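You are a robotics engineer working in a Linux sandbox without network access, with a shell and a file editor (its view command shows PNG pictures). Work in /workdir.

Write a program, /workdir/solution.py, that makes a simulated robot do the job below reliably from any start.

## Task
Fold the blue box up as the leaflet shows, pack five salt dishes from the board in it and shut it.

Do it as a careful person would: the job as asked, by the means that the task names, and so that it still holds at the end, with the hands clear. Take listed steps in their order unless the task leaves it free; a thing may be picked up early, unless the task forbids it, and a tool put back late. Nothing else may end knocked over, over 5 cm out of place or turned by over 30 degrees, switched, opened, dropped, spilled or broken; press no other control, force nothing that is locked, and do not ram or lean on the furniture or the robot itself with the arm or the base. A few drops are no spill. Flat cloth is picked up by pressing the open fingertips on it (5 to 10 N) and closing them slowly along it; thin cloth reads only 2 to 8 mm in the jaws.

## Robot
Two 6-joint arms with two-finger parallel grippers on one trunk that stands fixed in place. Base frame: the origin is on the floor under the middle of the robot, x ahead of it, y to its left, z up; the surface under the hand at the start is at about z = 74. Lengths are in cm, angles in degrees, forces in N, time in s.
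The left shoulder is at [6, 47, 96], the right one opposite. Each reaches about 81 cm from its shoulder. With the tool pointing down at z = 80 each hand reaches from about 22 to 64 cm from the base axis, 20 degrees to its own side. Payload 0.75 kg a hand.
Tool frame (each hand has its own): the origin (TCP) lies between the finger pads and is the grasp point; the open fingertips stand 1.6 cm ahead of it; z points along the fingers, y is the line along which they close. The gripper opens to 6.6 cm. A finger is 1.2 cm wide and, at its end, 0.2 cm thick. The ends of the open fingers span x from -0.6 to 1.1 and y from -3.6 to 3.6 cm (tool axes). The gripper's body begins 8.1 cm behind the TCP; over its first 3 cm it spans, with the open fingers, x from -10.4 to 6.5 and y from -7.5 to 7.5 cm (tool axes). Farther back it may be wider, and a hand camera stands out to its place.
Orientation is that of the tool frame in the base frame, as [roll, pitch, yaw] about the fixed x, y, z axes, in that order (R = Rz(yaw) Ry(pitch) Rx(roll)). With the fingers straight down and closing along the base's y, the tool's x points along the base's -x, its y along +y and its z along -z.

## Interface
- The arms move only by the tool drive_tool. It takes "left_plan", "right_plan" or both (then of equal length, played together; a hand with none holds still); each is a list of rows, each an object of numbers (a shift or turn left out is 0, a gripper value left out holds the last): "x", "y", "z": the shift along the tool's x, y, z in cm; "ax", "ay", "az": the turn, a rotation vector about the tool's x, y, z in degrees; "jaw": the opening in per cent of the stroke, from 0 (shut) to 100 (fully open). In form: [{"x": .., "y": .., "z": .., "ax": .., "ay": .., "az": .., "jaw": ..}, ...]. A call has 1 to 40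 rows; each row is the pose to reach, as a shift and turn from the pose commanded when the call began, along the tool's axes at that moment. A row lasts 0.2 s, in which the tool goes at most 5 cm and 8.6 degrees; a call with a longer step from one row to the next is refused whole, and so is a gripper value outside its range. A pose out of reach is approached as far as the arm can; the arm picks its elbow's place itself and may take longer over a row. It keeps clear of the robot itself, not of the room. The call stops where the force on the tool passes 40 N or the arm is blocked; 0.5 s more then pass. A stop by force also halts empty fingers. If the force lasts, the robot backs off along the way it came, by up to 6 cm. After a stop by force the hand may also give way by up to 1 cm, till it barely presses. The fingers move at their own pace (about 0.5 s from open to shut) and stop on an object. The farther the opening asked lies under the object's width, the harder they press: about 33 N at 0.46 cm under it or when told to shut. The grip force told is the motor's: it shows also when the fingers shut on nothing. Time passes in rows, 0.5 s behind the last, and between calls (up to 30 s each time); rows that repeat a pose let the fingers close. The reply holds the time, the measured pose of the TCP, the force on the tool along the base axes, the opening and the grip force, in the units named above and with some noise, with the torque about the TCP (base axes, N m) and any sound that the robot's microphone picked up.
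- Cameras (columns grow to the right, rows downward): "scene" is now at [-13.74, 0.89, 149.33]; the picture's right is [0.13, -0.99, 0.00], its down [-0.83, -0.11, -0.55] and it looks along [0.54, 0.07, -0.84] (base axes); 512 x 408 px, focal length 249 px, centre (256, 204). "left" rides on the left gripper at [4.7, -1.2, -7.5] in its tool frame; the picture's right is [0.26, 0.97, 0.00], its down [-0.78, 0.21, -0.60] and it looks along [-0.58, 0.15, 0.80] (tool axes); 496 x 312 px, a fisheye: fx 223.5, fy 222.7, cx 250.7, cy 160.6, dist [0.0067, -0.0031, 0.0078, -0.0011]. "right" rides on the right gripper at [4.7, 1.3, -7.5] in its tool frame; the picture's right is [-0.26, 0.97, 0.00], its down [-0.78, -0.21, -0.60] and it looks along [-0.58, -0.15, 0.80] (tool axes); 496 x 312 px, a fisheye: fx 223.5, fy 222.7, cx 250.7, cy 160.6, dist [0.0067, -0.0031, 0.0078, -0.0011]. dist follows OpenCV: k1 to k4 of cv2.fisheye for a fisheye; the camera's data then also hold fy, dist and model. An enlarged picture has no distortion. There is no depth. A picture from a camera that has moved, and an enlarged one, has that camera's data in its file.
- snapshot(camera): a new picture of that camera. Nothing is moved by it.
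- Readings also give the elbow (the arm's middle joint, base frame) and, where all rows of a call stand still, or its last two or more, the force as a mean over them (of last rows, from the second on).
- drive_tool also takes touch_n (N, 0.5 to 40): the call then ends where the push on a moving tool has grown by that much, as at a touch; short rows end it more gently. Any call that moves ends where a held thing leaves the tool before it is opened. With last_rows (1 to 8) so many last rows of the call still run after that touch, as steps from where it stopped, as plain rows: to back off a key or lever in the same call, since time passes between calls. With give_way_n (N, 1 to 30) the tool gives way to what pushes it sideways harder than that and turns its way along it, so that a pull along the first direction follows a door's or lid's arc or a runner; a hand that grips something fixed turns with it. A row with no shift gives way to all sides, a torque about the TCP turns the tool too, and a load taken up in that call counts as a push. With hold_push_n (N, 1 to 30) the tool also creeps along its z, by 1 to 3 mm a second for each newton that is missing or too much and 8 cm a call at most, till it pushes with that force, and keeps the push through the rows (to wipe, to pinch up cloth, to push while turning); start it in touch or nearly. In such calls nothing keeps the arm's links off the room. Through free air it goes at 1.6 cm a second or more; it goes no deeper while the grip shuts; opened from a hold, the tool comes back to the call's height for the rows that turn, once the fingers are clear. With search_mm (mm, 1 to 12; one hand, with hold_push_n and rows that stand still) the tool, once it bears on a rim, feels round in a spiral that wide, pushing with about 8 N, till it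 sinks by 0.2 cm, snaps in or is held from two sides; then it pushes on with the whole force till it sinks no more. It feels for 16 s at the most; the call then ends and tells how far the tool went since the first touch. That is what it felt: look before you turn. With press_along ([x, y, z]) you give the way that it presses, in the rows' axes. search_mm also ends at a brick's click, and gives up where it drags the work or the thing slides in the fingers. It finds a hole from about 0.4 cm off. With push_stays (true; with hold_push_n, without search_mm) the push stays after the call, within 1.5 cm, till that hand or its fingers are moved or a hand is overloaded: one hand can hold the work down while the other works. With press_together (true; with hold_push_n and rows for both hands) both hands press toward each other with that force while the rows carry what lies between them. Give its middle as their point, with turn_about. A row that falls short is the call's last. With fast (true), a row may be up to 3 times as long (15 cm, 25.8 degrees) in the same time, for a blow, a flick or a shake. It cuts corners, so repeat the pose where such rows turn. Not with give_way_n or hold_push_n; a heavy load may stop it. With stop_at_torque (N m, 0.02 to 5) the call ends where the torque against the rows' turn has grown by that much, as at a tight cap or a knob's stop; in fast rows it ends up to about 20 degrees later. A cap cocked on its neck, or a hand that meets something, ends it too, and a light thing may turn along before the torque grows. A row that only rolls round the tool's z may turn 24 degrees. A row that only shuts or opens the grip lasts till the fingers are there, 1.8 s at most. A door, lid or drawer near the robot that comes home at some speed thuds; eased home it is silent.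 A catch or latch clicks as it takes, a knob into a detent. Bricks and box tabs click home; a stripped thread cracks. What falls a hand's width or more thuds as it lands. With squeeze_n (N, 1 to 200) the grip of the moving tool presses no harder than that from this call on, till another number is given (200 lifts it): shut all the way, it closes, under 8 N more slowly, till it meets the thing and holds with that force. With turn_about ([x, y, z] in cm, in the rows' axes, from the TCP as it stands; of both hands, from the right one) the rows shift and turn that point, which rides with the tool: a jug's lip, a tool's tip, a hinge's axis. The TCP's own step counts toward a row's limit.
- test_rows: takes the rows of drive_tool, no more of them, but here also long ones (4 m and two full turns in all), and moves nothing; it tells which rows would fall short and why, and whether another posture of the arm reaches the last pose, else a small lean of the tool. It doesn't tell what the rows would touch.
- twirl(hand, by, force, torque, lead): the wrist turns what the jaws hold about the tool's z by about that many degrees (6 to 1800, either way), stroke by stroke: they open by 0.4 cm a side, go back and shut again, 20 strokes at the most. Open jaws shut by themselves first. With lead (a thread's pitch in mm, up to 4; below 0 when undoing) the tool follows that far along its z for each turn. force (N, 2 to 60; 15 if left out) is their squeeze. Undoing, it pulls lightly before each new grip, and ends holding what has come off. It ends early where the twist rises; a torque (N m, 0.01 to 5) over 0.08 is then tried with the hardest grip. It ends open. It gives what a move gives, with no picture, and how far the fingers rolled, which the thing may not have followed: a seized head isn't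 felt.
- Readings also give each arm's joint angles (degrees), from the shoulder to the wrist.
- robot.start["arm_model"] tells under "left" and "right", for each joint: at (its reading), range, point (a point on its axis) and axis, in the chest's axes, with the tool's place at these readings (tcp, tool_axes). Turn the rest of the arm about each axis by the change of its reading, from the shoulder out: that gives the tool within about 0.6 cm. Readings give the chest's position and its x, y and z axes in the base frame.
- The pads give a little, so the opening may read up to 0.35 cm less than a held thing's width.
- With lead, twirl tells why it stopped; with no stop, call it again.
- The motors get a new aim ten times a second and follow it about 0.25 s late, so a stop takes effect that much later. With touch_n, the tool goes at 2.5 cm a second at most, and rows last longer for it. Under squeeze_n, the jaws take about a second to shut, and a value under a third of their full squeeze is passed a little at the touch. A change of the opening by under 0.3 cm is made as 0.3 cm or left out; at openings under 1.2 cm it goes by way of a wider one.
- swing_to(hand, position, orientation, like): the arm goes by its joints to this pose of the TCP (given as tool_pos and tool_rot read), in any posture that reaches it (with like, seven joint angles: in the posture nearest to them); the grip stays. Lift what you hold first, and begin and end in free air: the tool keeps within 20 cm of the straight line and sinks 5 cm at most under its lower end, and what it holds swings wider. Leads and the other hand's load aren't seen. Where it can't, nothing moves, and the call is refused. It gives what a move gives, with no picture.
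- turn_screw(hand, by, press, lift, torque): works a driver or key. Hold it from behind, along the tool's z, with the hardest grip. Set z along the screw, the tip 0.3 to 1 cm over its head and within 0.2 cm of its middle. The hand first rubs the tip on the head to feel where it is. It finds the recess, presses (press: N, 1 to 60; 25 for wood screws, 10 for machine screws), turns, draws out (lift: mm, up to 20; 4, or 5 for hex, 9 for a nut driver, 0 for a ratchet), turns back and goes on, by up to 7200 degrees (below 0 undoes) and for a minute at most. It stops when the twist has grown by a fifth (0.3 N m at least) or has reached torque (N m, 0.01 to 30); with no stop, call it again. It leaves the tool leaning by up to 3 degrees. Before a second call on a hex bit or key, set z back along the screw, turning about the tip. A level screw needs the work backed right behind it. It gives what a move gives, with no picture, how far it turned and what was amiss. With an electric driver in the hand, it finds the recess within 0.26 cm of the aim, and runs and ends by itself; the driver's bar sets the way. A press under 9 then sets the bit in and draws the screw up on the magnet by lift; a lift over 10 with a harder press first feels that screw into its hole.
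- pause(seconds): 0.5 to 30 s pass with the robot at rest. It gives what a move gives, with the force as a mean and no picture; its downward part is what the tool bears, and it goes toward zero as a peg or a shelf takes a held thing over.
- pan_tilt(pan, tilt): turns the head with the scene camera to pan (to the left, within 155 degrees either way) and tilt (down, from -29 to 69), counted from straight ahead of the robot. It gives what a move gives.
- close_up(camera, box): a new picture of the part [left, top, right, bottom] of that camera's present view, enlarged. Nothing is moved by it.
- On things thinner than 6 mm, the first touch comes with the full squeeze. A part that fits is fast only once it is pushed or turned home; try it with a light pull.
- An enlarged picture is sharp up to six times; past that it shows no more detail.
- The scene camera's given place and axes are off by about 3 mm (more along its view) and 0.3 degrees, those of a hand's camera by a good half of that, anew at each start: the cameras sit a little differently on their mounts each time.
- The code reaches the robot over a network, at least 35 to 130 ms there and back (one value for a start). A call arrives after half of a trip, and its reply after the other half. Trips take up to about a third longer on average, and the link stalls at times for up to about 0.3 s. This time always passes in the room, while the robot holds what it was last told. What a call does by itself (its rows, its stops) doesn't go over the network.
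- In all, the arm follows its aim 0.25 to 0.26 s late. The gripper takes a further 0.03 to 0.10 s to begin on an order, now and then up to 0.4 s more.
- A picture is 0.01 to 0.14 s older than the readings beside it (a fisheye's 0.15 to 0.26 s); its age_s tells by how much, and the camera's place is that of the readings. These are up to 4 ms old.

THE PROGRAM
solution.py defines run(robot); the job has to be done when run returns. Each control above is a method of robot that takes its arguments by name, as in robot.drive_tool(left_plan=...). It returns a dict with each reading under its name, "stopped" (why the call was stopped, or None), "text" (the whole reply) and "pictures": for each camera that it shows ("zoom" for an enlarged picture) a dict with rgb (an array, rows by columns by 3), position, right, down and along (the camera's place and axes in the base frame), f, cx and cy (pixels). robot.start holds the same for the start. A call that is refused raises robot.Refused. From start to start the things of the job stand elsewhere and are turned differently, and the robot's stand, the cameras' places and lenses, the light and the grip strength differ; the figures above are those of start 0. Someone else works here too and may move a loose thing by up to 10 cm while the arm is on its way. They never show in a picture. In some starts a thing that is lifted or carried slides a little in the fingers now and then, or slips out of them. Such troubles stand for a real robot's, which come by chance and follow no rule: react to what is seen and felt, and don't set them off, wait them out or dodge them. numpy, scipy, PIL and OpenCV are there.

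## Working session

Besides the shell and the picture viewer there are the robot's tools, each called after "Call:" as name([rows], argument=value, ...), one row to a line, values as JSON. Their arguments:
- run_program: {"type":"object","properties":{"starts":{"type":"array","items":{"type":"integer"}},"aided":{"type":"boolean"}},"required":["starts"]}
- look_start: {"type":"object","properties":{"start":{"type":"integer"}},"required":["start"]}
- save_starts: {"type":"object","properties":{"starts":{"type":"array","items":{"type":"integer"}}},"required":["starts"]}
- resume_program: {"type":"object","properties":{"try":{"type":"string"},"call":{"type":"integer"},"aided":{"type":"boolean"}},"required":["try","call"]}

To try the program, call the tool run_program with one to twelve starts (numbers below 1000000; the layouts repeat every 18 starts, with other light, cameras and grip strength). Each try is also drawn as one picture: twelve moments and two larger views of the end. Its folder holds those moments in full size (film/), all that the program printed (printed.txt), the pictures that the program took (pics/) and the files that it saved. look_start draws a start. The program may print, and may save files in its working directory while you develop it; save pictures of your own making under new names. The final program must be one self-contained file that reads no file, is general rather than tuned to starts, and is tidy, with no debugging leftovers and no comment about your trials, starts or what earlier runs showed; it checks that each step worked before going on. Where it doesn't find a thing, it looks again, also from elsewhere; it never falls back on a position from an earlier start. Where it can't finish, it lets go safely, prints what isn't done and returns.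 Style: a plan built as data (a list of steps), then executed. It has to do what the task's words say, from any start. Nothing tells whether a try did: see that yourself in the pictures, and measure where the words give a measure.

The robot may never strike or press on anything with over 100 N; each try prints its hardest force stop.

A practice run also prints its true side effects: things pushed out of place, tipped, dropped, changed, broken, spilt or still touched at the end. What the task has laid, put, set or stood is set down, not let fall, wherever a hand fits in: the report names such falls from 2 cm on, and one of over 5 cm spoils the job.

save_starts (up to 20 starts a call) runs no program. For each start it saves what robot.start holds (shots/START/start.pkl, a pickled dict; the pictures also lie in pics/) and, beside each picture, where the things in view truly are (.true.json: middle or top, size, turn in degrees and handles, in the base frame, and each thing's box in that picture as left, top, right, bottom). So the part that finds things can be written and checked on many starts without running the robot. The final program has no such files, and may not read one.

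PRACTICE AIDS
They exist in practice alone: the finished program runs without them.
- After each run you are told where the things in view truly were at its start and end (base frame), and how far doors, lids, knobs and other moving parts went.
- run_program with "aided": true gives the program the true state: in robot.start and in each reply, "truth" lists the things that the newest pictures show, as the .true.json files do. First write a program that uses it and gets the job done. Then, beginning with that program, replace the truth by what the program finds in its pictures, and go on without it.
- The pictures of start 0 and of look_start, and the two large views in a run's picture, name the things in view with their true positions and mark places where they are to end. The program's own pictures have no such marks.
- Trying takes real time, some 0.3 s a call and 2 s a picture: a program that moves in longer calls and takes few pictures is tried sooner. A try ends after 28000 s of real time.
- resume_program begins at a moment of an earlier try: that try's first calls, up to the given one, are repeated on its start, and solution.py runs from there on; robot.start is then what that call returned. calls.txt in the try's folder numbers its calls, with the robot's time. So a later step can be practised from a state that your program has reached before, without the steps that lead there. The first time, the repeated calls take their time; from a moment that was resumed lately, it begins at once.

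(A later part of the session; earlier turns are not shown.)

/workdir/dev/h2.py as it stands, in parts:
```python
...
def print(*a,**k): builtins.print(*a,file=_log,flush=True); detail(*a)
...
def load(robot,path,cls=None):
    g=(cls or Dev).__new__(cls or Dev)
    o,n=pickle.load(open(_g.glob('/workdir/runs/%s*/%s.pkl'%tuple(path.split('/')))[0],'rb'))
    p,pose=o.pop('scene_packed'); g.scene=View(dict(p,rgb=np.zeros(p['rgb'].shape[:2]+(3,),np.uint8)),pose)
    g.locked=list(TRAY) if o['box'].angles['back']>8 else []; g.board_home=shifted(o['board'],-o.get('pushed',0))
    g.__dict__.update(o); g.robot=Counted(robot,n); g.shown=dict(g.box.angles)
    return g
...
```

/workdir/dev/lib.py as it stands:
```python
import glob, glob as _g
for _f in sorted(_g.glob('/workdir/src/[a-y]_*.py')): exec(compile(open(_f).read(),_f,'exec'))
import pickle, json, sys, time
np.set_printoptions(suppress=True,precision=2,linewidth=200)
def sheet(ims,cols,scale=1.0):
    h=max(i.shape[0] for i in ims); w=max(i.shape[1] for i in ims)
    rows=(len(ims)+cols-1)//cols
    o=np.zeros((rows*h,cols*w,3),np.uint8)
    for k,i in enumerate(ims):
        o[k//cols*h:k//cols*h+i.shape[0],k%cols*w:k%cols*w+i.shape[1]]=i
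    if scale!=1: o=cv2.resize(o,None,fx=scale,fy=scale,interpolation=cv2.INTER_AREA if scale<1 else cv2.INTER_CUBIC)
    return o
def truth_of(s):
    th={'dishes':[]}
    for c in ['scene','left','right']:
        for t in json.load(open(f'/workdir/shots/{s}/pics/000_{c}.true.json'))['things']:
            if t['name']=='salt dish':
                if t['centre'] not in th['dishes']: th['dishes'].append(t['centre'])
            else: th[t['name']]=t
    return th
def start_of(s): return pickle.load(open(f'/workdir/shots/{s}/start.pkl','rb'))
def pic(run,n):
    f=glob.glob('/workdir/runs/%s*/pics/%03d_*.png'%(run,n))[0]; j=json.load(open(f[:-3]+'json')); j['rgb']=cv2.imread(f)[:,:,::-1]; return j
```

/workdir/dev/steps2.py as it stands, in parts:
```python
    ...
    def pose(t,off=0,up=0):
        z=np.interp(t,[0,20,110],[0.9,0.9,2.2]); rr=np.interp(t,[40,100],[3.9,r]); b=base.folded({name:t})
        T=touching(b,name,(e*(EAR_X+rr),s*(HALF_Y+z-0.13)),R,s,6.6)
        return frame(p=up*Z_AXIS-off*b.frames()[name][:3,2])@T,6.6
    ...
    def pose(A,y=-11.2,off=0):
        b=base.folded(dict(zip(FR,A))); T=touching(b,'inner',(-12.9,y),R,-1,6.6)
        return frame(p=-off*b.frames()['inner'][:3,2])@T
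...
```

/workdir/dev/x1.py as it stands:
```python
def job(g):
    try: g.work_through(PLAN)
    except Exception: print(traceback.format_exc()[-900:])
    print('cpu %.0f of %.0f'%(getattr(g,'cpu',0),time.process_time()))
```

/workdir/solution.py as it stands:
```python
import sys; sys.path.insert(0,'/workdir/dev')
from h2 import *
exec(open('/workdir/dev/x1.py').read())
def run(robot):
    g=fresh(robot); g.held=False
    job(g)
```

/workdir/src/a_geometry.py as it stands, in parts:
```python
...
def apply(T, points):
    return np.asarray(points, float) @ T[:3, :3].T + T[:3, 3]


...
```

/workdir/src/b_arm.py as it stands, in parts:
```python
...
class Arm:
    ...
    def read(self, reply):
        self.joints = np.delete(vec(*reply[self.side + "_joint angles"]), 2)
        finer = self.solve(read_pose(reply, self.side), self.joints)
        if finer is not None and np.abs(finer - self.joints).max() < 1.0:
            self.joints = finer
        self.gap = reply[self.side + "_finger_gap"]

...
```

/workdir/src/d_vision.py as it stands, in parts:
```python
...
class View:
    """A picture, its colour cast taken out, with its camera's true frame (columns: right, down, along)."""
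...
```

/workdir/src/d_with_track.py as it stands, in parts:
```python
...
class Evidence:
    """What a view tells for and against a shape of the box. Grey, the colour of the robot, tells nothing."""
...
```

Call:
run_program(starts=[111,114,117,120,122], aided=true)

```text
start 111: the program ran to its end; ended at 1394 s after 654 calls; force stops 1, the hardest at 40 N; side effects: none; picture: runs/128_start111/film.png
truly, at the start (base frame, cm): blue box middle [32.8, -27.5, 74.1], turned -71.0 degrees; salt dish middle [31.7, 6.1, 76.4], turned 66.0 degrees; blue box inside top [32.9, -27.4, 74.3], turned -71.0 degrees; salt dish middle [45.8, 8.2, 76.4], turned 66.0 degrees; salt dish middle [46.4, -0.4, 76.4], turned 66.0 degrees; salt dish middle [38.4, 11.4, 76.4], turned 66.0 degrees; salt dish middle [39.1, 2.8, 76.4], turned 66.0 degrees; board middle [40.6, 6.3, 74.6], turned 66.0 degrees; blue box back wall middle [40.5, -24.9, 74.1], turned to -0.0 degrees (shut 90.0, open 0.0); blue box left back ear middle [35.6, -10.6, 74.1], turned to 0.0 degrees (shut 90.0, open 0.0); blue box left side middle [27.9, -13.2, 74.1], turned to 0.0 degrees (shut 90.0, open 0.0); blue box lid middle [47.7, -22.5, 74.1], turned to -0.0 degrees (shut 90.0, open 0.0); blue box left lid wing middle [43.4, -9.0, 74.1], turned to 0.0 degrees (shut 90.0, open 0.0); blue box front wall middle [25.1, -30.1, 74.1], turned to -0.0 degrees (shut 90.0, open 0.0); blue box left front ear middle [20.1, -15.8, 74.1], turned to 0.0 degrees (shut 90.0, open 0.0); blue box lid flap middle [54.5, -20.2, 74.1], turned to -0.0 degrees (shut 90.0, open 0.0)
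truly, at the end (base frame, cm): blue box inside top [34.8, -13.6, 74.3], turned -166.0 degrees; orange t-shirt middle [56.4, 33.2, 77.2], its own corners (two of the hem, then the upper outer ends) [[55.9, 41.1, 74.1], [56.9, 33.9, 74.1], [46.6, 28.2, 74.1], [64.1, 38.7, 74.1]], the middle of its top edge [54.2, 24.8, 74.5], 21% lying open; blue box back wall middle [36.4, -19.5, 76.1], turned to 87.0 degrees (shut 90.0, open 0.0); blue box lid middle [35.0, -14.1, 77.7], turned to 96.0 degrees (shut 90.0, open 0.0); blue box right lid wing middle [22.6, -17.1, 76.3], turned to 90.8 degrees (shut 90.0, open 0.0); blue box right side middle [22.1, -16.7, 76.1], turned to 91.8 degrees (shut 90.0, open 0.0); blue box left lid wing middle [47.2, -10.8, 76.3], turned to 89.5 degrees (shut 90.0, open 0.0); blue box left side middle [47.5, -10.2, 76.1], turned to 90.3 degrees (shut 90.0, open 0.0); blue box wall top middle [33.3, -7.8, 78.0], turned to 92.3 degrees (shut 90.0, open 0.0); blue box lid flap middle [33.5, -8.6, 75.9], turned to 83.3 degrees (shut 90.0, open 0.0); blue box inner wall middle [33.4, -8.2, 76.1], turned to 86.7 degrees (shut 90.0, open 0.0); blue box front wall middle [33.2, -7.5, 76.1], turned to 89.2 degrees (shut 90.0, open 0.0); board middle [41.3, 7.7, 74.6], turned 66.0 degrees
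truly, parts that move: blue box back wall turns from 90 (shut) to 0 (open) degrees: -0 at the start, -1.1 to 90.8 on the way, 87 at the end; blue box left back ear turns from 90 (shut) to 0 (open) degrees: 0 at the start, -69.2 to 152.2 on the way, 89.3 at the end; blue box left side turns from 90 (shut) to 0 (open) degrees: 0 at the start, -0.1 to 157.6 on the way, 90.3 at the end; blue box lid turns from 90 (shut) to 0 (open) degrees: -0 at the start, -0.3 to 96 on the way, 96 at the end; blue box left lid wing turns from 90 (shut) to 0 (open) degrees: 0 at the start, 0 to 152.9 on the way, 89.5 at the end; blue box front wall turns from 90 (shut) to 0 (open) degrees: -0 at the start, -0.1 to 90.9 on the way, 89.2 at the end; blue box left front ear turns from 90 (shut) to 0 (open) degrees: 0 at the start, -69.3 to 149.9 on the way, 88.9 at the end; blue box lid flap turns from 90 (shut) to 0 (open) degrees: -0 at the start, -13.1 to 118.5 on the way, 83.3 at the end

start 114: the program ran to its end; ended at 1299 s after 607 calls; force stops 1, the hardest at 40 N; side effects: none; picture: runs/128_start114/film.png
truly, at the start (base frame, cm): blue box middle [30.4, -13.4, 74.1], turned -92.0 degrees; salt dish middle [44.9, 16.2, 76.4], turned 2.0 degrees; blue box inside top [30.6, -13.4, 74.3], turned -92.0 degrees; salt dish middle [44.6, 24.2, 76.4], turned 2.0 degrees; salt dish middle [45.2, 8.2, 76.4], turned 2.0 degrees; salt dish middle [52.3, 20.5, 76.4], turned 2.0 degrees; salt dish middle [52.7, 12.5, 76.4], turned 2.0 degrees; blue box front wall middle [22.3, -13.2, 74.1], turned to -0.0 degrees (shut 90.0, open 0.0); blue box left side middle [30.8, 1.7, 74.1], turned to 0.0 degrees (shut 90.0, open 0.0); blue box wall top middle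 [20.0, -13.1, 74.1], turned to -0.0 degrees (shut 90.0, open 0.0); blue box left front ear middle [22.6, 1.9, 74.1], turned to 0.0 degrees (shut 90.0, open 0.0); blue box inner wall middle [17.8, -13.1, 74.1], turned to 0.0 degrees (shut 90.0, open 0.0); blue box back wall middle [38.5, -13.6, 74.1], turned to -0.0 degrees (shut 90.0, open 0.0); blue box left back ear middle [38.9, 1.4, 74.1], turned to 0.0 degrees (shut 90.0, open 0.0); blue box lid middle [46.1, -13.8, 74.1], turned to -0.0 degrees (shut 90.0, open 0.0); blue box left lid wing middle [46.8, 0.3, 74.1], turned to 0.0 degrees (shut 90.0, open 0.0)
truly, at the end (base frame, cm): blue box middle [35.5, -14.4, 74.1], turned -178.0 degrees; blue box inside top [35.5, -14.6, 74.3], turned -178.0 degrees; orange t-shirt middle [56.4, 43.2, 77.2], its own corners (two of the hem, then the upper outer ends) [[55.9, 51.1, 74.1], [56.8, 43.9, 74.1], [46.6, 38.3, 74.1], [64.1, 48.7, 74.1]], the middle of its top edge [54.2, 34.8, 74.5], 21% lying open; blue box back wall middle [35.7, -20.7, 76.1], turned to 86.9 degrees (shut 90.0, open 0.0); blue box lid middle [35.5, -15.1, 77.8], turned to 96.0 degrees (shut 90.0, open 0.0); board middle [48.7, 16.3, 74.6], turned 2.0 degrees; blue box right lid wing middle [22.8, -15.4, 76.3], turned to 89.9 degrees (shut 90.0, open 0.0); blue box right side middle [22.4, -14.9, 76.1], turned to 91.8 degrees (shut 90.0, open 0.0); blue box left side middle [48.6, -13.9, 76.1], turned to 90.7 degrees (shut 90.0, open 0.0); blue box wall top middle [35.3, -8.6, 78.1], turned to 90.2 degrees (shut 90.0, open 0.0); blue box lid flap middle [35.3, -9.4, 75.9], turned to 83.3 degrees (shut 90.0, open 0.0); blue box inner wall middle [35.3, -8.9, 76.2], turned to 88.8 degrees (shut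 90.0, open 0.0); blue box front wall middle [35.3, -8.2, 76.1], turned to 89.2 degrees (shut 90.0, open 0.0)
truly, parts that move: blue box front wall turns from 90 (shut) to 0 (open) degrees: -0 at the start, -0.4 to 90.7 on the way, 89.2 at the end; blue box left side turns from 90 (shut) to 0 (open) degrees: 0 at the start, -0.1 to 154 on the way, 90.7 at the end; blue box wall top turns from 90 (shut) to 0 (open) degrees: -0 at the start, -0 to 98.9 on the way, 90.2 at the end; blue box left front ear turns from 90 (shut) to 0 (open) degrees: 0 at the start, -57.6 to 147 on the way, 89.5 at the end; blue box inner wall turns from 90 (shut) to 0 (open) degrees: 0 at the start, 0 to 110.4 on the way, 88.8 at the end; blue box back wall turns from 90 (shut) to 0 (open) degrees: -0 at the start, -0.6 to 90.6 on the way, 86.9 at the end; blue box left back ear turns from 90 (shut) to 0 (open) degrees: 0 at the start, -57.6 to 146.8 on the way, 89.3 at the end; blue box lid turns from 90 (shut) to 0 (open) degrees: -0 at the start, -0.1 to 96 on the way, 96 at the end

start 117: the program ran to its end; ended at 1354 s after 640 calls; force stops 1, the hardest at 40 N; side effects: none; picture: runs/128_start117/film.png
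truly, at the start (base frame, cm): blue box middle [32.1, -18.4, 74.1], turned -115.0 degrees; salt dish middle [40.8, 12.1, 76.4], turned -92.0 degrees; blue box inside top [32.3, -18.5, 74.3], turned -115.0 degrees; salt dish middle [48.8, 11.8, 76.4], turned -92.0 degrees; salt dish middle [52.6, 4.1, 76.4], turned -92.0 degrees; salt dish middle [44.6, 4.3, 76.4], turned -92.0 degrees; salt dish middle [56.8, 11.5, 76.4], turned -92.0 degrees; blue box back wall middle [39.4, -21.9, 74.1], turned to -0.0 degrees (shut 90.0, open 0.0); blue box lid middle [46.3, -25.2, 74.1], turned to -0.0 degrees (shut 90.0, open 0.0); blue box front wall middle [24.8, -14.9, 74.1], turned to -0.0 degrees (shut 90.0, open 0.0); board middle [48.7, 8.0, 74.6], turned -92.0 degrees; blue box left back ear middle [45.9, -8.3, 74.1], turned to 0.0 degrees (shut 90.0, open 0.0); blue box left side middle [38.6, -4.8, 74.1], turned to 0.0 degrees (shut 90.0, open 0.0); blue box wall top middle [22.7, -13.9, 74.1], turned to -0.0 degrees (shut 90.0, open 0.0); blue box right back ear middle [32.9, -35.5, 74.1], turned to 0.0 degrees (shut 90.0, open 0.0); blue box right side middle [25.6, -32.1, 74.1], turned to 0.0 degrees (shut 90.0, open 0.0)
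truly, at the end (base frame, cm): blue box middle [35.7, -14.4, 74.1], turned -178.0 degrees; blue box inside top [35.7, -14.5, 74.3], turned -178.0 degrees; orange t-shirt middle [56.4, 38.2, 77.2], its own corners (two of the hem, then the upper outer ends) [[55.9, 46.1, 74.1], [56.9, 38.9, 74.1], [46.6, 33.2, 74.1], [64.1, 43.7, 74.1]], the middle of its top edge [54.2, 29.8, 74.5], 21% lying open; blue box back wall middle [36.0, -20.6, 76.1], turned to 86.9 degrees (shut 90.0, open 0.0); blue box lid middle [35.7, -15.1, 77.8], turned to 95.8 degrees (shut 90.0, open 0.0); blue box right lid wing middle [23.0, -15.4, 76.3], turned to 90.3 degrees (shut 90.0, open 0.0); blue box right side middle [22.6, -14.9, 76.1], turned to 91.8 degrees (shut 90.0, open 0.0); blue box left lid wing middle [48.4, -14.3, 76.3], turned to 89.2 degrees (shut 90.0, open 0.0); blue box left side middle [48.8, -13.8, 76.1], turned to 90.8 degrees (shut 90.0, open 0.0); blue box lid flap middle [35.5, -9.3, 76.0], turned to 83.6 degrees (shut 90.0, open 0.0); blue box wall top middle [35.5, -8.5, 78.1], turned to 88.0 degrees (shut 90.0, open 0.0); blue box inner wall middle [35.5, -8.9, 76.2], turned to 91.0 degrees (shut 90.0, open 0.0); blue box front wall middle [35.4, -8.2, 76.1], turned to 89.2 degrees (shut 90.0, open 0.0); blue box right front ear middle [24.8, -9.0, 76.0], turned to 89.5 degrees (shut 90.0, open 0.0); box leaflet middle [73.4, -24.5, 87.3], turned -79.0 degrees
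truly, parts that move: blue box back wall turns from 90 (shut) to 0 (open) degrees: -0 at the start, -2.3 to 90.6 on the way, 86.9 at the end; blue box lid turns from 90 (shut) to 0 (open) degrees: -0 at the start, -0.3 to 96 on the way, 95.8 at the end; blue box front wall turns from 90 (shut) to 0 (open) degrees: -0 at the start, -0.3 to 90.9 on the way, 89.2 at the end; blue box left back ear turns from 90 (shut) to 0 (open) degrees: 0 at the start, -75.8 to 146.5 on the way, 89.3 at the end; blue box left side turns from 90 (shut) to 0 (open) degrees: 0 at the start, 0 to 159.6 on the way, 90.8 at the end; blue box wall top turns from 90 (shut) to 0 (open) degrees: -0 at the start, -0 to 98.9 on the way, 88 at the end; blue box right back ear turns from 90 (shut) to 0 (open) degrees: 0 at the start, -78.9 to 148.9 on the way, 89.4 at the end; blue box right side turns from 90 (shut) to 0 (open) degrees: 0 at the start, 0 to 160.9 on the way, 91.8 at the end

start 120: the program ran to its end; ended at 1367 s after 681 calls; force stops 0; side effects: none; picture: runs/128_start120/film.png
truly, at the start (base frame, cm): blue box middle [34.4, -23.1, 74.1], turned -119.0 degrees; salt dish middle [41.2, 11.1, 76.4], turned -89.0 degrees; blue box inside top [34.6, -23.2, 74.3], turned -119.0 degrees; salt dish middle [49.2, 11.2, 76.4], turned -89.0 degrees; salt dish middle [37.3, 3.4, 76.4], turned -89.0 degrees; salt dish middle [45.3, 3.5, 76.4], turned -89.0 degrees; salt dish middle [33.2, 11.0, 76.4], turned -89.0 degrees; blue box back wall middle [41.5, -27.1, 74.1], turned to -0.0 degrees (shut 90.0, open 0.0); blue box front wall middle [27.3, -19.1, 74.1], turned to -0.0 degrees (shut 90.0, open 0.0); blue box wall top middle [25.3, -18.0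, 74.1], turned to -0.0 degrees (shut 90.0, open 0.0); blue box inner wall middle [23.4, -16.9, 74.1], turned to 0.0 degrees (shut 90.0, open 0.0); blue box left side middle [41.8, -9.9, 74.1], turned to 0.0 degrees (shut 90.0, open 0.0); blue box left back ear middle [48.8, -13.9, 74.1], turned to 0.0 degrees (shut 90.0, open 0.0); blue box lid middle [48.1, -30.8, 74.1], turned to -0.0 degrees (shut 90.0, open 0.0); blue box left front ear middle [34.7, -5.9, 74.1], turned to 0.0 degrees (shut 90.0, open 0.0); blue box right side middle [27.0, -36.2, 74.1], turned to 0.0 degrees (shut 90.0, open 0.0)
truly, at the end (base frame, cm): blue box inside top [34.9, -13.2, 74.3], turned -178.0 degrees; orange t-shirt middle [56.4, 38.2, 77.2], its own corners (two of the hem, then the upper outer ends) [[55.9, 46.1, 74.1], [56.8, 38.9, 74.1], [46.6, 33.3, 74.1], [64.1, 43.7, 74.1]], the middle of its top edge [54.2, 29.8, 74.5], 21% lying open; blue box back wall middle [35.1, -19.2, 76.1], turned to 87.0 degrees (shut 90.0, open 0.0); blue box lid middle [34.9, -13.7, 77.7], turned to 96.3 degrees (shut 90.0, open 0.0); blue box right lid wing middle [22.3, -14.1, 76.3], turned to 91.8 degrees (shut 90.0, open 0.0); blue box right side middle [21.8, -13.5, 76.1], turned to 91.8 degrees (shut 90.0, open 0.0); blue box left side middle [48.0, -12.4, 76.1], turned to 90.5 degrees (shut 90.0, open 0.0); blue box wall top middle [34.6, -7.1, 78.1], turned to 88.6 degrees (shut 90.0, open 0.0); blue box lid flap middle [34.7, -8.0, 75.9], turned to 83.0 degrees (shut 90.0, open 0.0); blue box inner wall middle [34.7, -7.5, 76.2], turned to 90.3 degrees (shut 90.0, open 0.0); blue box front wall middle [34.6, -6.8, 76.1], turned to 89.2 degrees (shut 90.0, open 0.0); board middle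 [41.3, 7.2, 74.6], turned -91.0 degrees
truly, parts that move: blue box back wall turns from 90 (shut) to 0 (open) degrees: -0 at the start, -1 to 90.6 on the way, 87 at the end; blue box front wall turns from 90 (shut) to 0 (open) degrees: -0 at the start, -0.3 to 90.9 on the way, 89.2 at the end; blue box wall top turns from 90 (shut) to 0 (open) degrees: -0 at the start, -0 to 98.9 on the way, 88.6 at the end; blue box inner wall turns from 90 (shut) to 0 (open) degrees: 0 at the start, -0.1 to 110.2 on the way, 90.3 at the end; blue box left side turns from 90 (shut) to 0 (open) degrees: 0 at the start, -0.1 to 159.9 on the way, 90.5 at the end; blue box left back ear turns from 90 (shut) to 0 (open) degrees: 0 at the start, -76.7 to 146.4 on the way, 89.3 at the end; blue box lid turns from 90 (shut) to 0 (open) degrees: -0 at the start, -0.4 to 96.3 on the way, 96.3 at the end; blue box left front ear turns from 90 (shut) to 0 (open) degrees: 0 at the start, -76.7 to 146.3 on the way, 89.5 at the end

start 122: the program ran to its end; ended at 1386 s after 630 calls; force stops 6, the hardest at 40 N; side effects: none; picture: runs/128_start122/film.png
truly, at the start (base frame, cm): blue box middle [39.1, -23.1, 74.1], turned -97.0 degrees; salt dish middle [57.2, 10.1, 76.4], turned -97.0 degrees; blue box inside top [39.2, -23.1, 74.3], turned -97.0 degrees; salt dish middle [52.3, 3.0, 76.4], turned -97.0 degrees; salt dish middle [41.3, 12.0, 76.4], turned -97.0 degrees; salt dish middle [49.2, 11.0, 76.4], turned -97.0 degrees; salt dish middle [44.4, 4.0, 76.4], turned -97.0 degrees; board middle [48.8, 7.3, 74.6], turned -97.0 degrees; blue box front wall middle [31.0, -22.1, 74.1], turned to -0.0 degrees (shut 90.0, open 0.0); blue box wall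 top middle [28.7, -21.8, 74.1], turned to -0.0 degrees (shut 90.0, open 0.0); blue box inner wall middle [26.5, -21.5, 74.1], turned to 0.0 degrees (shut 90.0, open 0.0); blue box left front ear middle [32.8, -7.1, 74.1], turned to 0.0 degrees (shut 90.0, open 0.0); blue box left side middle [41.0, -8.1, 74.1], turned to 0.0 degrees (shut 90.0, open 0.0); blue box back wall middle [47.1, -24.1, 74.1], turned to -0.0 degrees (shut 90.0, open 0.0); blue box left back ear middle [49.0, -9.2, 74.1], turned to 0.0 degrees (shut 90.0, open 0.0); blue box right front ear middle [29.0, -37.0, 74.1], turned to 0.0 degrees (shut 90.0, open 0.0)
truly, at the end (base frame, cm): blue box inside top [35.7, -15.0, 74.3], turned -177.0 degrees; orange t-shirt middle [61.4, 38.2, 77.2], its own corners (two of the hem, then the upper outer ends) [[60.9, 46.1, 74.1], [61.9, 38.9, 74.1], [51.6, 33.2, 74.1], [69.1, 43.7, 74.1]], the middle of its top edge [59.2, 29.8, 74.5], 21% lying open; blue box back wall middle [36.0, -21.1, 76.1], turned to 87.0 degrees (shut 90.0, open 0.0); blue box lid middle [35.7, -15.5, 77.7], turned to 96.1 degrees (shut 90.0, open 0.0); blue box right lid wing middle [23.0, -16.0, 76.3], turned to 90.6 degrees (shut 90.0, open 0.0); blue box left lid wing middle [48.4, -14.8, 76.3], turned to 89.0 degrees (shut 90.0, open 0.0); blue box right side middle [22.6, -15.5, 76.1], turned to 91.4 degrees (shut 90.0, open 0.0); blue box left side middle [48.8, -14.2, 76.1], turned to 90.5 degrees (shut 90.0, open 0.0); blue box wall top middle [35.4, -9.0, 78.1], turned to 89.8 degrees (shut 90.0, open 0.0); blue box lid flap middle [35.4, -9.8, 75.9], turned to 83.2 degrees (shut 90.0, open 0.0); blue box inner wall middle [35.4, -9.4, 76.2], turned to 89.2 degrees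 (shut 90.0, open 0.0); blue box front wall middle [35.4, -8.7, 76.1], turned to 89.2 degrees (shut 90.0, open 0.0); blue box right front ear middle [24.7, -9.5, 76.0], turned to 89.5 degrees (shut 90.0, open 0.0)
truly, parts that move: blue box front wall turns from 90 (shut) to 0 (open) degrees: -0 at the start, -0.1 to 90.7 on the way, 89.2 at the end; blue box wall top turns from 90 (shut) to 0 (open) degrees: -0 at the start, -0 to 98.9 on the way, 89.8 at the end; blue box inner wall turns from 90 (shut) to 0 (open) degrees: 0 at the start, -0.2 to 109.9 on the way, 89.2 at the end; blue box left front ear turns from 90 (shut) to 0 (open) degrees: 0 at the start, -74.9 to 149.2 on the way, 89.5 at the end; blue box left side turns from 90 (shut) to 0 (open) degrees: 0 at the start, 0 to 159.4 on the way, 90.5 at the end; blue box back wall turns from 90 (shut) to 0 (open) degrees: -0 at the start, -0.5 to 90.6 on the way, 87 at the end; blue box left back ear turns from 90 (shut) to 0 (open) degrees: 0 at the start, -74.9 to 147 on the way, 89.3 at the end; blue box right front ear turns from 90 (shut) to 0 (open) degrees: 0 at the start, -78.9 to 149.1 on the way, 89.5 at the end
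```

```bash
cd /workdir && cp old/solution_126.py solution.py; grep -hE "trouble|NOTE|Could|MISFIT|TILT|^[0-9]+\.[a-z_]+ c" runs/128_start111/log.txt | cut -c1-110 | tr '\n' ';' ; for s in 114 117 120 122; do echo; echo == $s; grep -hE "trouble|NOTE|Could|MISFIT|TILT|^[0-9]+\.[a-z_]+ c" runs/128_start$s/log.txt | sed -E 's/^([0-9]+)\.[a-z_]+ (c[0-9]+)/\1:\2/' | cut -c1-90 | tr -s ' ' | tr '\n' ';'; done
```

```text
0.push_board c48;1.peel_side c57;2.fold_side c93;3.crease_by_lever c105;4.fold_side c137;  NOTE 148 r3 l force;5.fold_side c157;6.fold_ear c176;7.fold_ear c195;8.fold_ear c223;9.fold_ear c256;10.crease_by_lever c287;11.raise_front c320;12.roll_front c337;  NOTE 355  click, click;13.crease_back c361;14.raise_back c376;15.fold_wing c396;16.fold_wing c425;17.fold_tuck c447;18.pack_dish c466;19.pack_dish c490;20.pack_dish c510;21.pack_dish c530;22.pack_dish c549;23.shut_lid c569;24.push_board c639;
== 114
1:c48;2:c75;3:c87;4:c119; NOTE 128 r33 l force;5:c137;6:c157;7:c177;8:c205;9:c225;10:c255;11:c288;12:c305; NOTE 324 click, click;13:c330;14:c345;15:c365;16:c394;17:c416;18:c434;19:c457;20:c477;21:c516;22:c535; trouble a dish is not where it was seen;23:c571;
== 117
0:c48;1:c57; NOTE 68 r5 r force;2:c106;3:c118;4:c150;5:c168;6:c188;7:c208;8:c236;9:c270;10:c301;11:c334;12:c351; NOTE 371 click, click;13:c377;14:c392;15:c412;16:c441;17:c463;18:c483;19:c515;20:c534;21:c554;22:c574;23:c594;24:c627;
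== 120
0:c48;1:c57; [68] MISFIT 13; [73] MISFIT 13; [85] rs=16 MISFIT 11;2:c85; [87] MISFIT 13; [97] rs=55 MISFIT 12;3:c97;4:c128; [130] MISFIT 12;5:c145;6:c165; [168] (34.7 -17.2 1) MISFIT 17; [169] MISFIT 16; [170] MISFIT 17; [175] MISFIT 16; [176] MISFIT 12; [177] MISFIT 15; [189] rs=90 rbe=88 MISFIT 14; [194] MISFIT 12; [199] MISFIT 12;7:c199; [201] MISFIT 11; [213] rfe=74 MISFIT 10; [216] MISFIT 10; [227] rfe=87 MISFIT 10;8:c227; [248] ls=89 lfe=86 MISFIT 12;9:c248; [266] MISFIT 13; [278] lbe=86 MISFIT 12;10:c278; [292] MISFIT 21; [293] MISFIT 19; [294] MISFIT 20; [299] MISFIT 17; [300] MISFIT 14; [301] MISFIT 16; [315] front=21 MISFIT 25; [320] MISFIT 25; [325] MISFIT 26; [330] MISFIT 26; [335] MISFIT 26;11:c335; [337] MISFIT 13; [342] MISFIT 20; [343] MISFIT 16; [344] MISFIT 17; [354] front=42 MISFIT 17; [359] MISFIT 16; [364] MISFIT 17;12:c364; [367] MISFIT 10; [373] MISFIT 13; NOTE 385 click, click; [391] front=89 top=80 inner=99 rfe=90 ERR top 54/80 MISFIT 24; [396] lfe=90 ERR top 110/80 inner 43/99 MISFIT 14; [401] MISFIT 25; [406] MISFIT 14; [411] MISFIT 24;13:c411; [416] MISFIT 10; [426] back=17 MISFIT 12;14:c426; [428] MISFIT 14; [429] MISFIT 12; [430] MISFIT 13;15:c449; [478] (35.4 -13.3 -90) top=87 inner=92 rw=93 MISFIT 16; [483] MISFIT 14; [488] ERR rw 87/93 MISFIT 17;16:c488;17:c510;18:c528;19:c552; [565] MISFIT 15; [566] MISFIT 14; [567] MISFIT 16;20:c574; [587] MISFIT 16; [588] MISFIT 12; [589] MISFIT 16;21:c596;22:c614; [626] MISFIT 12;23:c633;24:c668;
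== 122
0:c48;1:c56;2:c93;3:c105;4:c137; NOTE 147 r32 l force; NOTE 149 r31 l force;5:c159;6:c178;7:c198;8:c224;9:c245;10:c274; NOTE 300 r6 l force;11:c309; NOTE 310 r3 l force; NOTE 312 r7 l force; NOTE 314 r14 l force; trouble the left hand meets too much force;12:c342; NOTE 358 click, click;13:c366;14:c381;15:c401;16:c430;17:c452;18:c470;19:c503;20:c523;21:c542;22:c562;23:c582;24:c617;
```

```bash
cd /workdir && sed -n '/^23\./,$p' runs/128_start111/log.txt | cut -c1-160; cat src/h_pack.py
```

```text
23.shut_lid c569
  [582] (34.2 -12.2 -81) back=90 lid=64
  [603] (34.3 -12.6 -76) lid=46
  [607] back=52
  [618] back=91 lid=70
  [639] (35.1 -13.7 -76) back=87 lid=96 tuck=83 ERR tuck 93/83
24.push_board c639
   dishes 0+0 
   BOARD ERR 6.9 0
   wished [-2.6 -5.9] board [41.5  7. ] 68.0 true [43.8, 13.6] 67.0
The box is folded, packed and shut.
cpu 70 of 101
# ---------------------------------------------------------------- the dishes

SLOTS = [(2.9, 8.4), (2.9, 0.0), (2.9, -8.4), (-1.3, 4.2), (-1.3, -4.2)]
SPARE_SLOTS = list(product((2.9, 1.5, 0.0, -1.6), np.arange(-9.1, 9.2, 0.7)))
CARRY_HEIGHT = WALL + 2.4


class Packer(Folder):
    """Moves the dishes from the board into the box."""

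    def dish_way(self, dish, heading, lean, gap):
        R = hand(heading, lean)
        return Way(frame(R, dish + 1.7 * Z_AXIS + 0.8 * R[:, 2]), gap, box=self.box)

    def lifted(self, way, dish):
        return way._replace(pose=shifted(way.pose, (self.table + CARRY_HEIGHT - dish[2]) * Z_AXIS))

    def taking(self, dish, heading, lean):
        around, held = self.dish_way(dish, heading, lean, STROKE), self.dish_way(dish, heading, lean, 2 * DISH_RADIUS)
        over = self.above(around._replace(pose=around.pose @ frame(p=(0, 0, -4))), 8.5)
        return Stroke([over, self.above(around, 5), around], [held, self.lifted(held, dish)], [], ("floor",))

    def setting(self, start, target, heading, lean):
        held, free = self.dish_way(target, heading, lean, 2 * DISH_RADIUS), self.dish_way(target, heading, lean, 5.1)
        over = self.lifted(held, target)
        return Stroke([over._replace(pose=blend(start.pose, over.pose, t)) for t in np.linspace(0, 1, 9)[1:]], [held],
                      [free, self.above(free, 8.5)], ("floor",))

    def transfer_for(self, side, dish, target):
        """Lean and headings with which a hand can take a dish upright to a place; None if there are none."""
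        self.take_stock(without=dish)

        def headings(point, turns):
            way = point - self.arms[side].shoulder
            return [(np.degrees(np.arctan2(way[1], way[0])) + turn,) for turn in turns]

        for lean in (0, 14, 26, 34, 41):
            def take(heading):
                return self.taking(dish, heading, lean)

            def put(heading):
                return self.setting(take(first).work[-1], target, heading, lean)

            try:
                first, = self.choose(side, take, headings(dish, (0, 25, -25, 50, -50)), enough=0.6, least=0.4)
                last, = self.choose(side, put, headings(target, (0, -20, 20, -40, 40, -65, 65)), enough=0.6, least=0.4)
                return lean, first, last
            except Cramped:
                pass

    def transfer(self, side, dish, target, lean, first, last):
        """Move a dish to a place, given as a function since the box may shift meanwhile."""
        arm = self.arms[side]
        self.park(OTHER[side])
        self.take_stock()
        self.approach(side, self.taking(dish, first, lean).enter[0])
        seen = [each for each in self.dishes_in(self.hand_view(side)) if np.linalg.norm(each - dish) < 1.5]
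        if not seen:
            raise Moved("a dish is not where it was seen")
        take = self.taking(seen[0], first, lean)

        def move_held(ways, speed):
            self.note("gap", round(arm.gap, 2))
            if not 3.4 < arm.gap < 5.0:
                raise Blocked("a dish is not held")
            return self.go(side, [way._replace(gap=3.2) for way in ways], speed=speed, settle=1)

        def putting():
            return self.setting(take.work[-1], target(), last, lean)

        self.go(side, take.enter, speed=6, settle=1)
        self.go(side, [take.work[0]._replace(gap=3.2)], mode=PRESSING, dwell=3)
        try:
            move_held(take.work[1:], 4)
            move_held(putting().enter, 8)
            if not self.box_stays() or move_held(putting().enter[-1:] + putting().work, 4)[2] > 0.8:
                raise Blocked("a dish cannot be set down in its place")
        except Trouble:
            move_held([self.above(self.here(side), take.work[1].pose[2, 3] - self.table), *take.work[::-1]], 4)
            raise
        self.go(side, putting().leave[:1], mode=PRESSING, dwell=2)
        self.go(side, putting().leave[1:], speed=8)
        self.park(side)

    def free_slots(self):
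        """Free places in the box: those of the pattern, then others, the roomiest first."""
        def distance(slot):
            return min([np.linalg.norm(dish[:2] - slot) for dish in self.packed], default=np.inf)

        spare = sorted(SPARE_SLOTS, key=lambda slot: -min(distance(slot), 6.0))
        return [vec(*slot, CARD) for slot in SLOTS + spare if distance(slot) > 2 * DISH_RADIUS + 0.6]

    def relay_spots(self):
        """Free places on the board or the table that lie well for both arms, the best first."""
        taken, spots = cKDTree(np.r_[self.box.points()[0], self.loose][:, :2]), []
        for x, y in sorted(product(range(24, 46, 2), range(-4, 20, 2)),
                           key=lambda p: np.hypot(p[0] - 30, 1.5 * p[1] - 3)):
            beyond = (np.abs(apply(inverse(self.board), (x, y, 0))[:2]) - BOARD_SIZE[:2] / 2).max()
            if taken.query((x, y))[0] > 6 and not -2.6 < beyond < 4:
                spots.append(vec(x, y, self.board[2, 3] if beyond < 0 else self.table))
        return spots

    def pack_dish(self):
        """Take one dish into the box; where neither hand reaches both, the left one first brings it nearer."""
        self.park_both()
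        self.count_dishes()
        dishes = sorted(self.loose, key=lambda dish: np.linalg.norm(dish - self.arms["right"].shoulder))
        for slot in self.free_slots()[:12]:
            for side, dish in product(SIDES, dishes):
                how = self.transfer_for(side, dish, self.box.at(*slot))
                if how:
                    return self.transfer(side, dish, lambda: self.box.at(*slot), *how)
            for spot in self.relay_spots()[:6]:
                if self.transfer_for("right", spot, self.box.at(*slot)):
                    for dish in dishes:
                        how = self.transfer_for("left", dish, spot)
                        if how:
                            return self.transfer("left", dish, lambda: spot, *how)
        raise Cramped("no hand reaches both a dish and a free place in the box")
```

```bash
cd /workdir && cat > dev/misfit.py <<'E'
exec(open('/workdir/dev/lib.py').read())
ims=[]
for f in sys.argv[1:]:
    d=pickle.load(open('/workdir/runs/'+f+'.pkl','rb')); true=Box(*d['true']); v=View(*d['views'][0])
    e=Evidence(v,true.pose[:3,3],apply(d['things'][1],LEAFLET_OUTLINE))
    a=np.clip(e.area/np.abs(e.area).max()*127+128,0,255).astype(np.uint8)
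    ims+= [v.rgb[:,:,::-1].copy(),cv2.cvtColor(a,cv2.COLOR_GRAY2BGR)]
cv2.imwrite('/workdir/v/a.png',sheet(ims,4,0.8))
E
python3 dev/misfit.py 128_start120/d0325 128_start120/d0170; grep -n -B3 -A12 "11.raise_front" runs/128_start122/detail.txt | cut -c1-200; sed -n 305,318p runs/128_start122/calls.txt
```

```text
56-   left pin 0.3 [[-7.3, 1.0], 25, 24, -12]
57-  NOTE 300 r6 l force
58-  [309] (36.6 -16.8 8) front=20
59:11.raise_front c309
60-   right under_flap 1.5 [-12.4, 10, 30, -12]
61-   left holder 1.3 [6.6, [4.5, 6.0], -25, 30]
62-  NOTE 310 r3 l force
63-  NOTE 312 r7 l force
64-  NOTE 314 r14 l force
65-   trouble the left hand meets too much force
66-   right under_flap 1.5 [-12.4, 10, 30, -12]
67-   left holder 1.5 [6.6, [4.5, 6.0], -25, 36]
68-  [342] front=43
69-12.roll_front c342
70-   right roll 1.1 [180, -7.0, -12]
71-   left holder 1.3 [6.6, [6.3, 6.0], -25, 36]
305 689.0 s close_up
306 690.1 s pause
307 690.2 s snapshot
308 691.4 s pause
309 691.5 s snapshot
310 695.3 s drive_tool
311 696.5 s drive_tool
312 698.6 s drive_tool
313 699.9 s drive_tool
314 703.2 s drive_tool
315 704.4 s drive_tool
316 706.2 s drive_tool
317 708.2 s drive_tool
318 708.4 s close_up
```

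View /workdir/v/a.png

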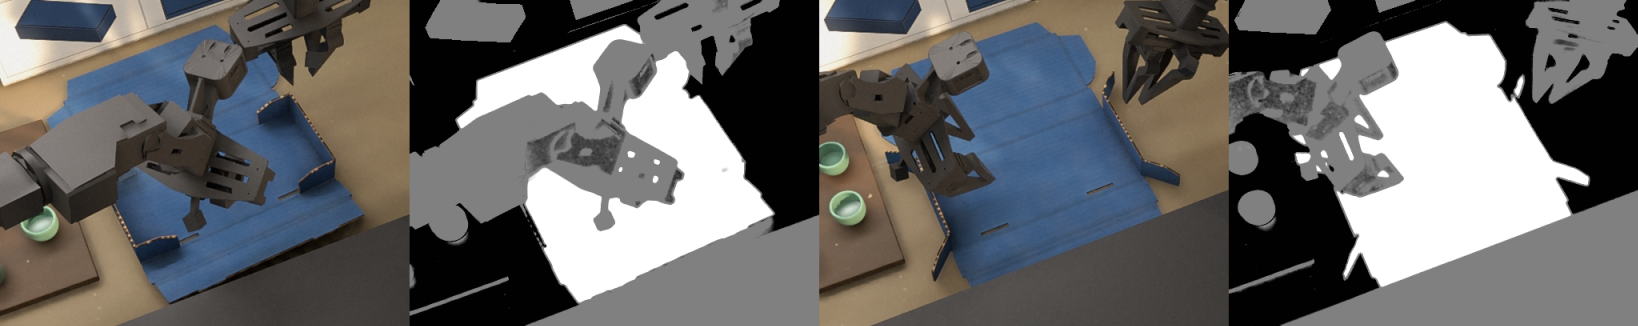

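```bash
cd /workdir && sed -n 1,75p src/d_vision.py; ls shots | tr '\n' ' '; grep -h "MISFIT" runs/1[12][0-9]_*/log.txt -c | tr '\n' ' '; grep -o "MISFIT [0-9]*" -r runs/1[12][0-9]_*/log.txt | awk -F'[/ ]' '{if($NF>m[$2])m[$2]=$NF} END{for(k in m)print k,m[k]}' | sort -k2 -n -r | head -12
```

```text
# ---------------------------------------------------------------- pictures

TABLE_TINT = vec(1.0, 0.896, 0.698)     # red, green and blue of the table where grey is neutral


def blueness(colour):
    return (colour[..., 2] - colour[..., 0]) / (colour[..., 2] + colour[..., 0] + 12)


class View:
    """A picture, its colour cast taken out, with its camera's true frame (columns: right, down, along)."""

    def __init__(self, picture, pose):
        self.pose, self.rgb = pose, picture["rgb"]
        self.focal = vec(picture["f"], picture.get("fy", picture["f"]))
        self.centre = vec(picture["cx"], picture["cy"])
        self.dist = picture["dist"] if picture.get("model") == "fisheye" else None
        table = self.table_colour()
        self.colour = np.float32(self.rgb * TABLE_TINT * 190 / table)
        self.blue, self.hue = self.colour[..., 2] - self.colour[..., 0], blueness(self.colour)
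        bright = self.colour.max(2) > 70
        self.card, self.ground = (self.hue > 0.15) & bright, (self.hue < -0.09) & bright

    def table_colour(self):
        pixels = self.project(np.array(list(product(np.arange(26, 66), np.arange(-50, 40), [74]))))
        colours = self.rgb[tuple(pixels[self.holds(pixels)].astype(int).T[::-1])].astype(float)
        hue, light = blueness(colours), colours.max(1)
        warm = (hue > -0.33) & (hue < -0.1) & (light > 110) & (light < 252)
        if warm.sum() < 15:
            return vec(190, 162, 124)
        return np.median(colours[warm & (hue <= np.percentile(hue[warm], 70))], 0)

    def project(self, points, pose=None):
        local = apply(inverse(self.pose if pose is None else pose), points)
        if self.dist is None:
            return self.centre + self.focal * local[..., :2] / np.maximum(local[..., 2:], 1e-3)
        r = np.maximum(np.linalg.norm(local[..., :2], axis=-1, keepdims=True), 1e-9)
        t = np.arctan2(r, local[..., 2:])
        bent = t * (1 + sum(k * t ** (2 * i + 2) for i, k in enumerate(self.dist)))
        return self.centre + self.focal * local[..., :2] * bent / r

    def rays(self, pixels):
        m = (np.asarray(pixels, float) - self.centre) / self.focal
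        if self.dist is None:
            local = np.concatenate([m, np.ones_like(m[..., :1])], -1)
        else:
            bent = t = np.maximum(np.linalg.norm(m, axis=-1, keepdims=True), 1e-9)
            for _ in range(4):
                t = bent / (1 + sum(k * t ** (2 * i + 2) for i, k in enumerate(self.dist)))
            local = np.concatenate([m / bent * np.sin(t), np.cos(t)], -1)
        return unit(local @ self.pose[:3, :3].T)

    def holds(self, pixels, margin=3):
        size = vec(*self.rgb.shape[1::-1])
        ok = np.all((pixels > margin) & (pixels < size - margin), axis=-1)
        if self.dist is not None:
            ok &= np.linalg.norm((pixels - self.centre) / self.focal, axis=-1) < 1.05
        return ok

    @staticmethod
    def sample(layer, pixels):
        return map_coordinates(layer, [pixels[..., 1] - 0.5, pixels[..., 0] - 0.5], order=1, mode="nearest")


def outline_samples(spacing=0.4):
    """Points along every panel's outline on the flat blank: panel, point, direction of the edge, way out."""
    rows = []
    for k, (_, _, _, outline) in enumerate(PANELS.values()):
        corners = np.array(outline, float)
        for a, b in zip(corners, np.roll(corners, -1, 0)):
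            length, along = np.linalg.norm(b - a), unit(b - a)
            out = vec(-along[1], along[0])
            if cv2.pointPolygonTest(corners.astype(np.float32), tuple((a + b) / 2 + 0.02 * out), False) > 0:
                out = -out
            if length > 0.7:
0 1 10 11 12 13 14 15 16 17 2 3 4 5 6 7 8 9 0 0 0 0 0 10 0 0 1 0 0 0 0 0 0 99 3 0 0 0 0 0 0 1 0 0 0 0 0 0 0 0 0 0 0 3 0 0 0 0 0 0 0 0 1 0 0 0 3 0 0 0 0 3 0 0 0 0 0 0 0 0 0 0 62 0 115_start54 43
115_start67 37
128_start120 26
124_start106 20
124_start90 16
122_start70 15
115_start70 15
118_start71 14
122_start88 12
115_start57 10
```

```bash
cd /workdir && python3 - <<'E'
exec(open('/workdir/dev/lib.py').read())
fs=sorted(glob.glob('/workdir/runs/128_start122/d0*.pkl')); ims=[]
for f in fs:
    n=int(f[-8:-4])
    if 280<n<330:
        d=pickle.load(open(f,'rb')); im=d['views'][0][0]['rgb'][:,:,::-1].copy(); cv2.putText(im,str(n),(5,20),0,0.7,(0,0,255),2); ims.append(im)
        print(n,[ (h[0][:3,3].round(1),round(h[1],1)) for h in d['hands']])
cv2.imwrite('/workdir/v/a.png',sheet(ims,3,0.9))
E
sed -n 286,304p runs/128_start122/calls.txt | tr '\n' ';'
```

```text
285 [(array([36.1, 47.7, 90.9]), 6.6), (array([ 37.7, -29.8,  82.2]), 2.8)]
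288 [(array([ 28.6, -17.1,  81.4]), 0.0), (array([ 36. , -48. ,  91.4]), 2.8)]
293 [(array([ 28.6, -16.9,  74.6]), 0.0), (array([ 40.2, -29.5,  83.2]), 2.5)]
309 [(array([ 28.6, -17.4,  81. ]), 0.0), (array([ 40.4, -29.3,  83.7]), 2.5)]
322 [(array([ 28.7, -15.3,  87.4]), 6.6), (array([ 39.9, -29.3,  88.5]), 3.7)]
325 [(array([36.2, 47.5, 90.7]), 6.6), (array([ 35.7, -48.1,  91.2]), 3.7)]
327 [(array([ 39.8, -10.6,  82.2]), 6.6), (array([ 35.6, -48.1,  91.2]), 3.7)]
286 650.3 s drive_tool;287 657.5 s drive_tool;288 657.6 s close_up;289 659.0 s drive_tool;290 659.8 s drive_tool;291 661.9 s drive_tool;292 664.7 s drive_tool;293 664.8 s close_up;294 667.6 s drive_tool;295 668.4 s drive_tool;296 670.0 s drive_tool;297 672.2 s drive_tool;298 678.8 s pause;299 680.6 s drive_tool;300 682.2 s drive_tool;301 683.4 s drive_tool;302 685.6 s drive_tool;303 687.1 s drive_tool;304 688.9 s drive_tool;
```

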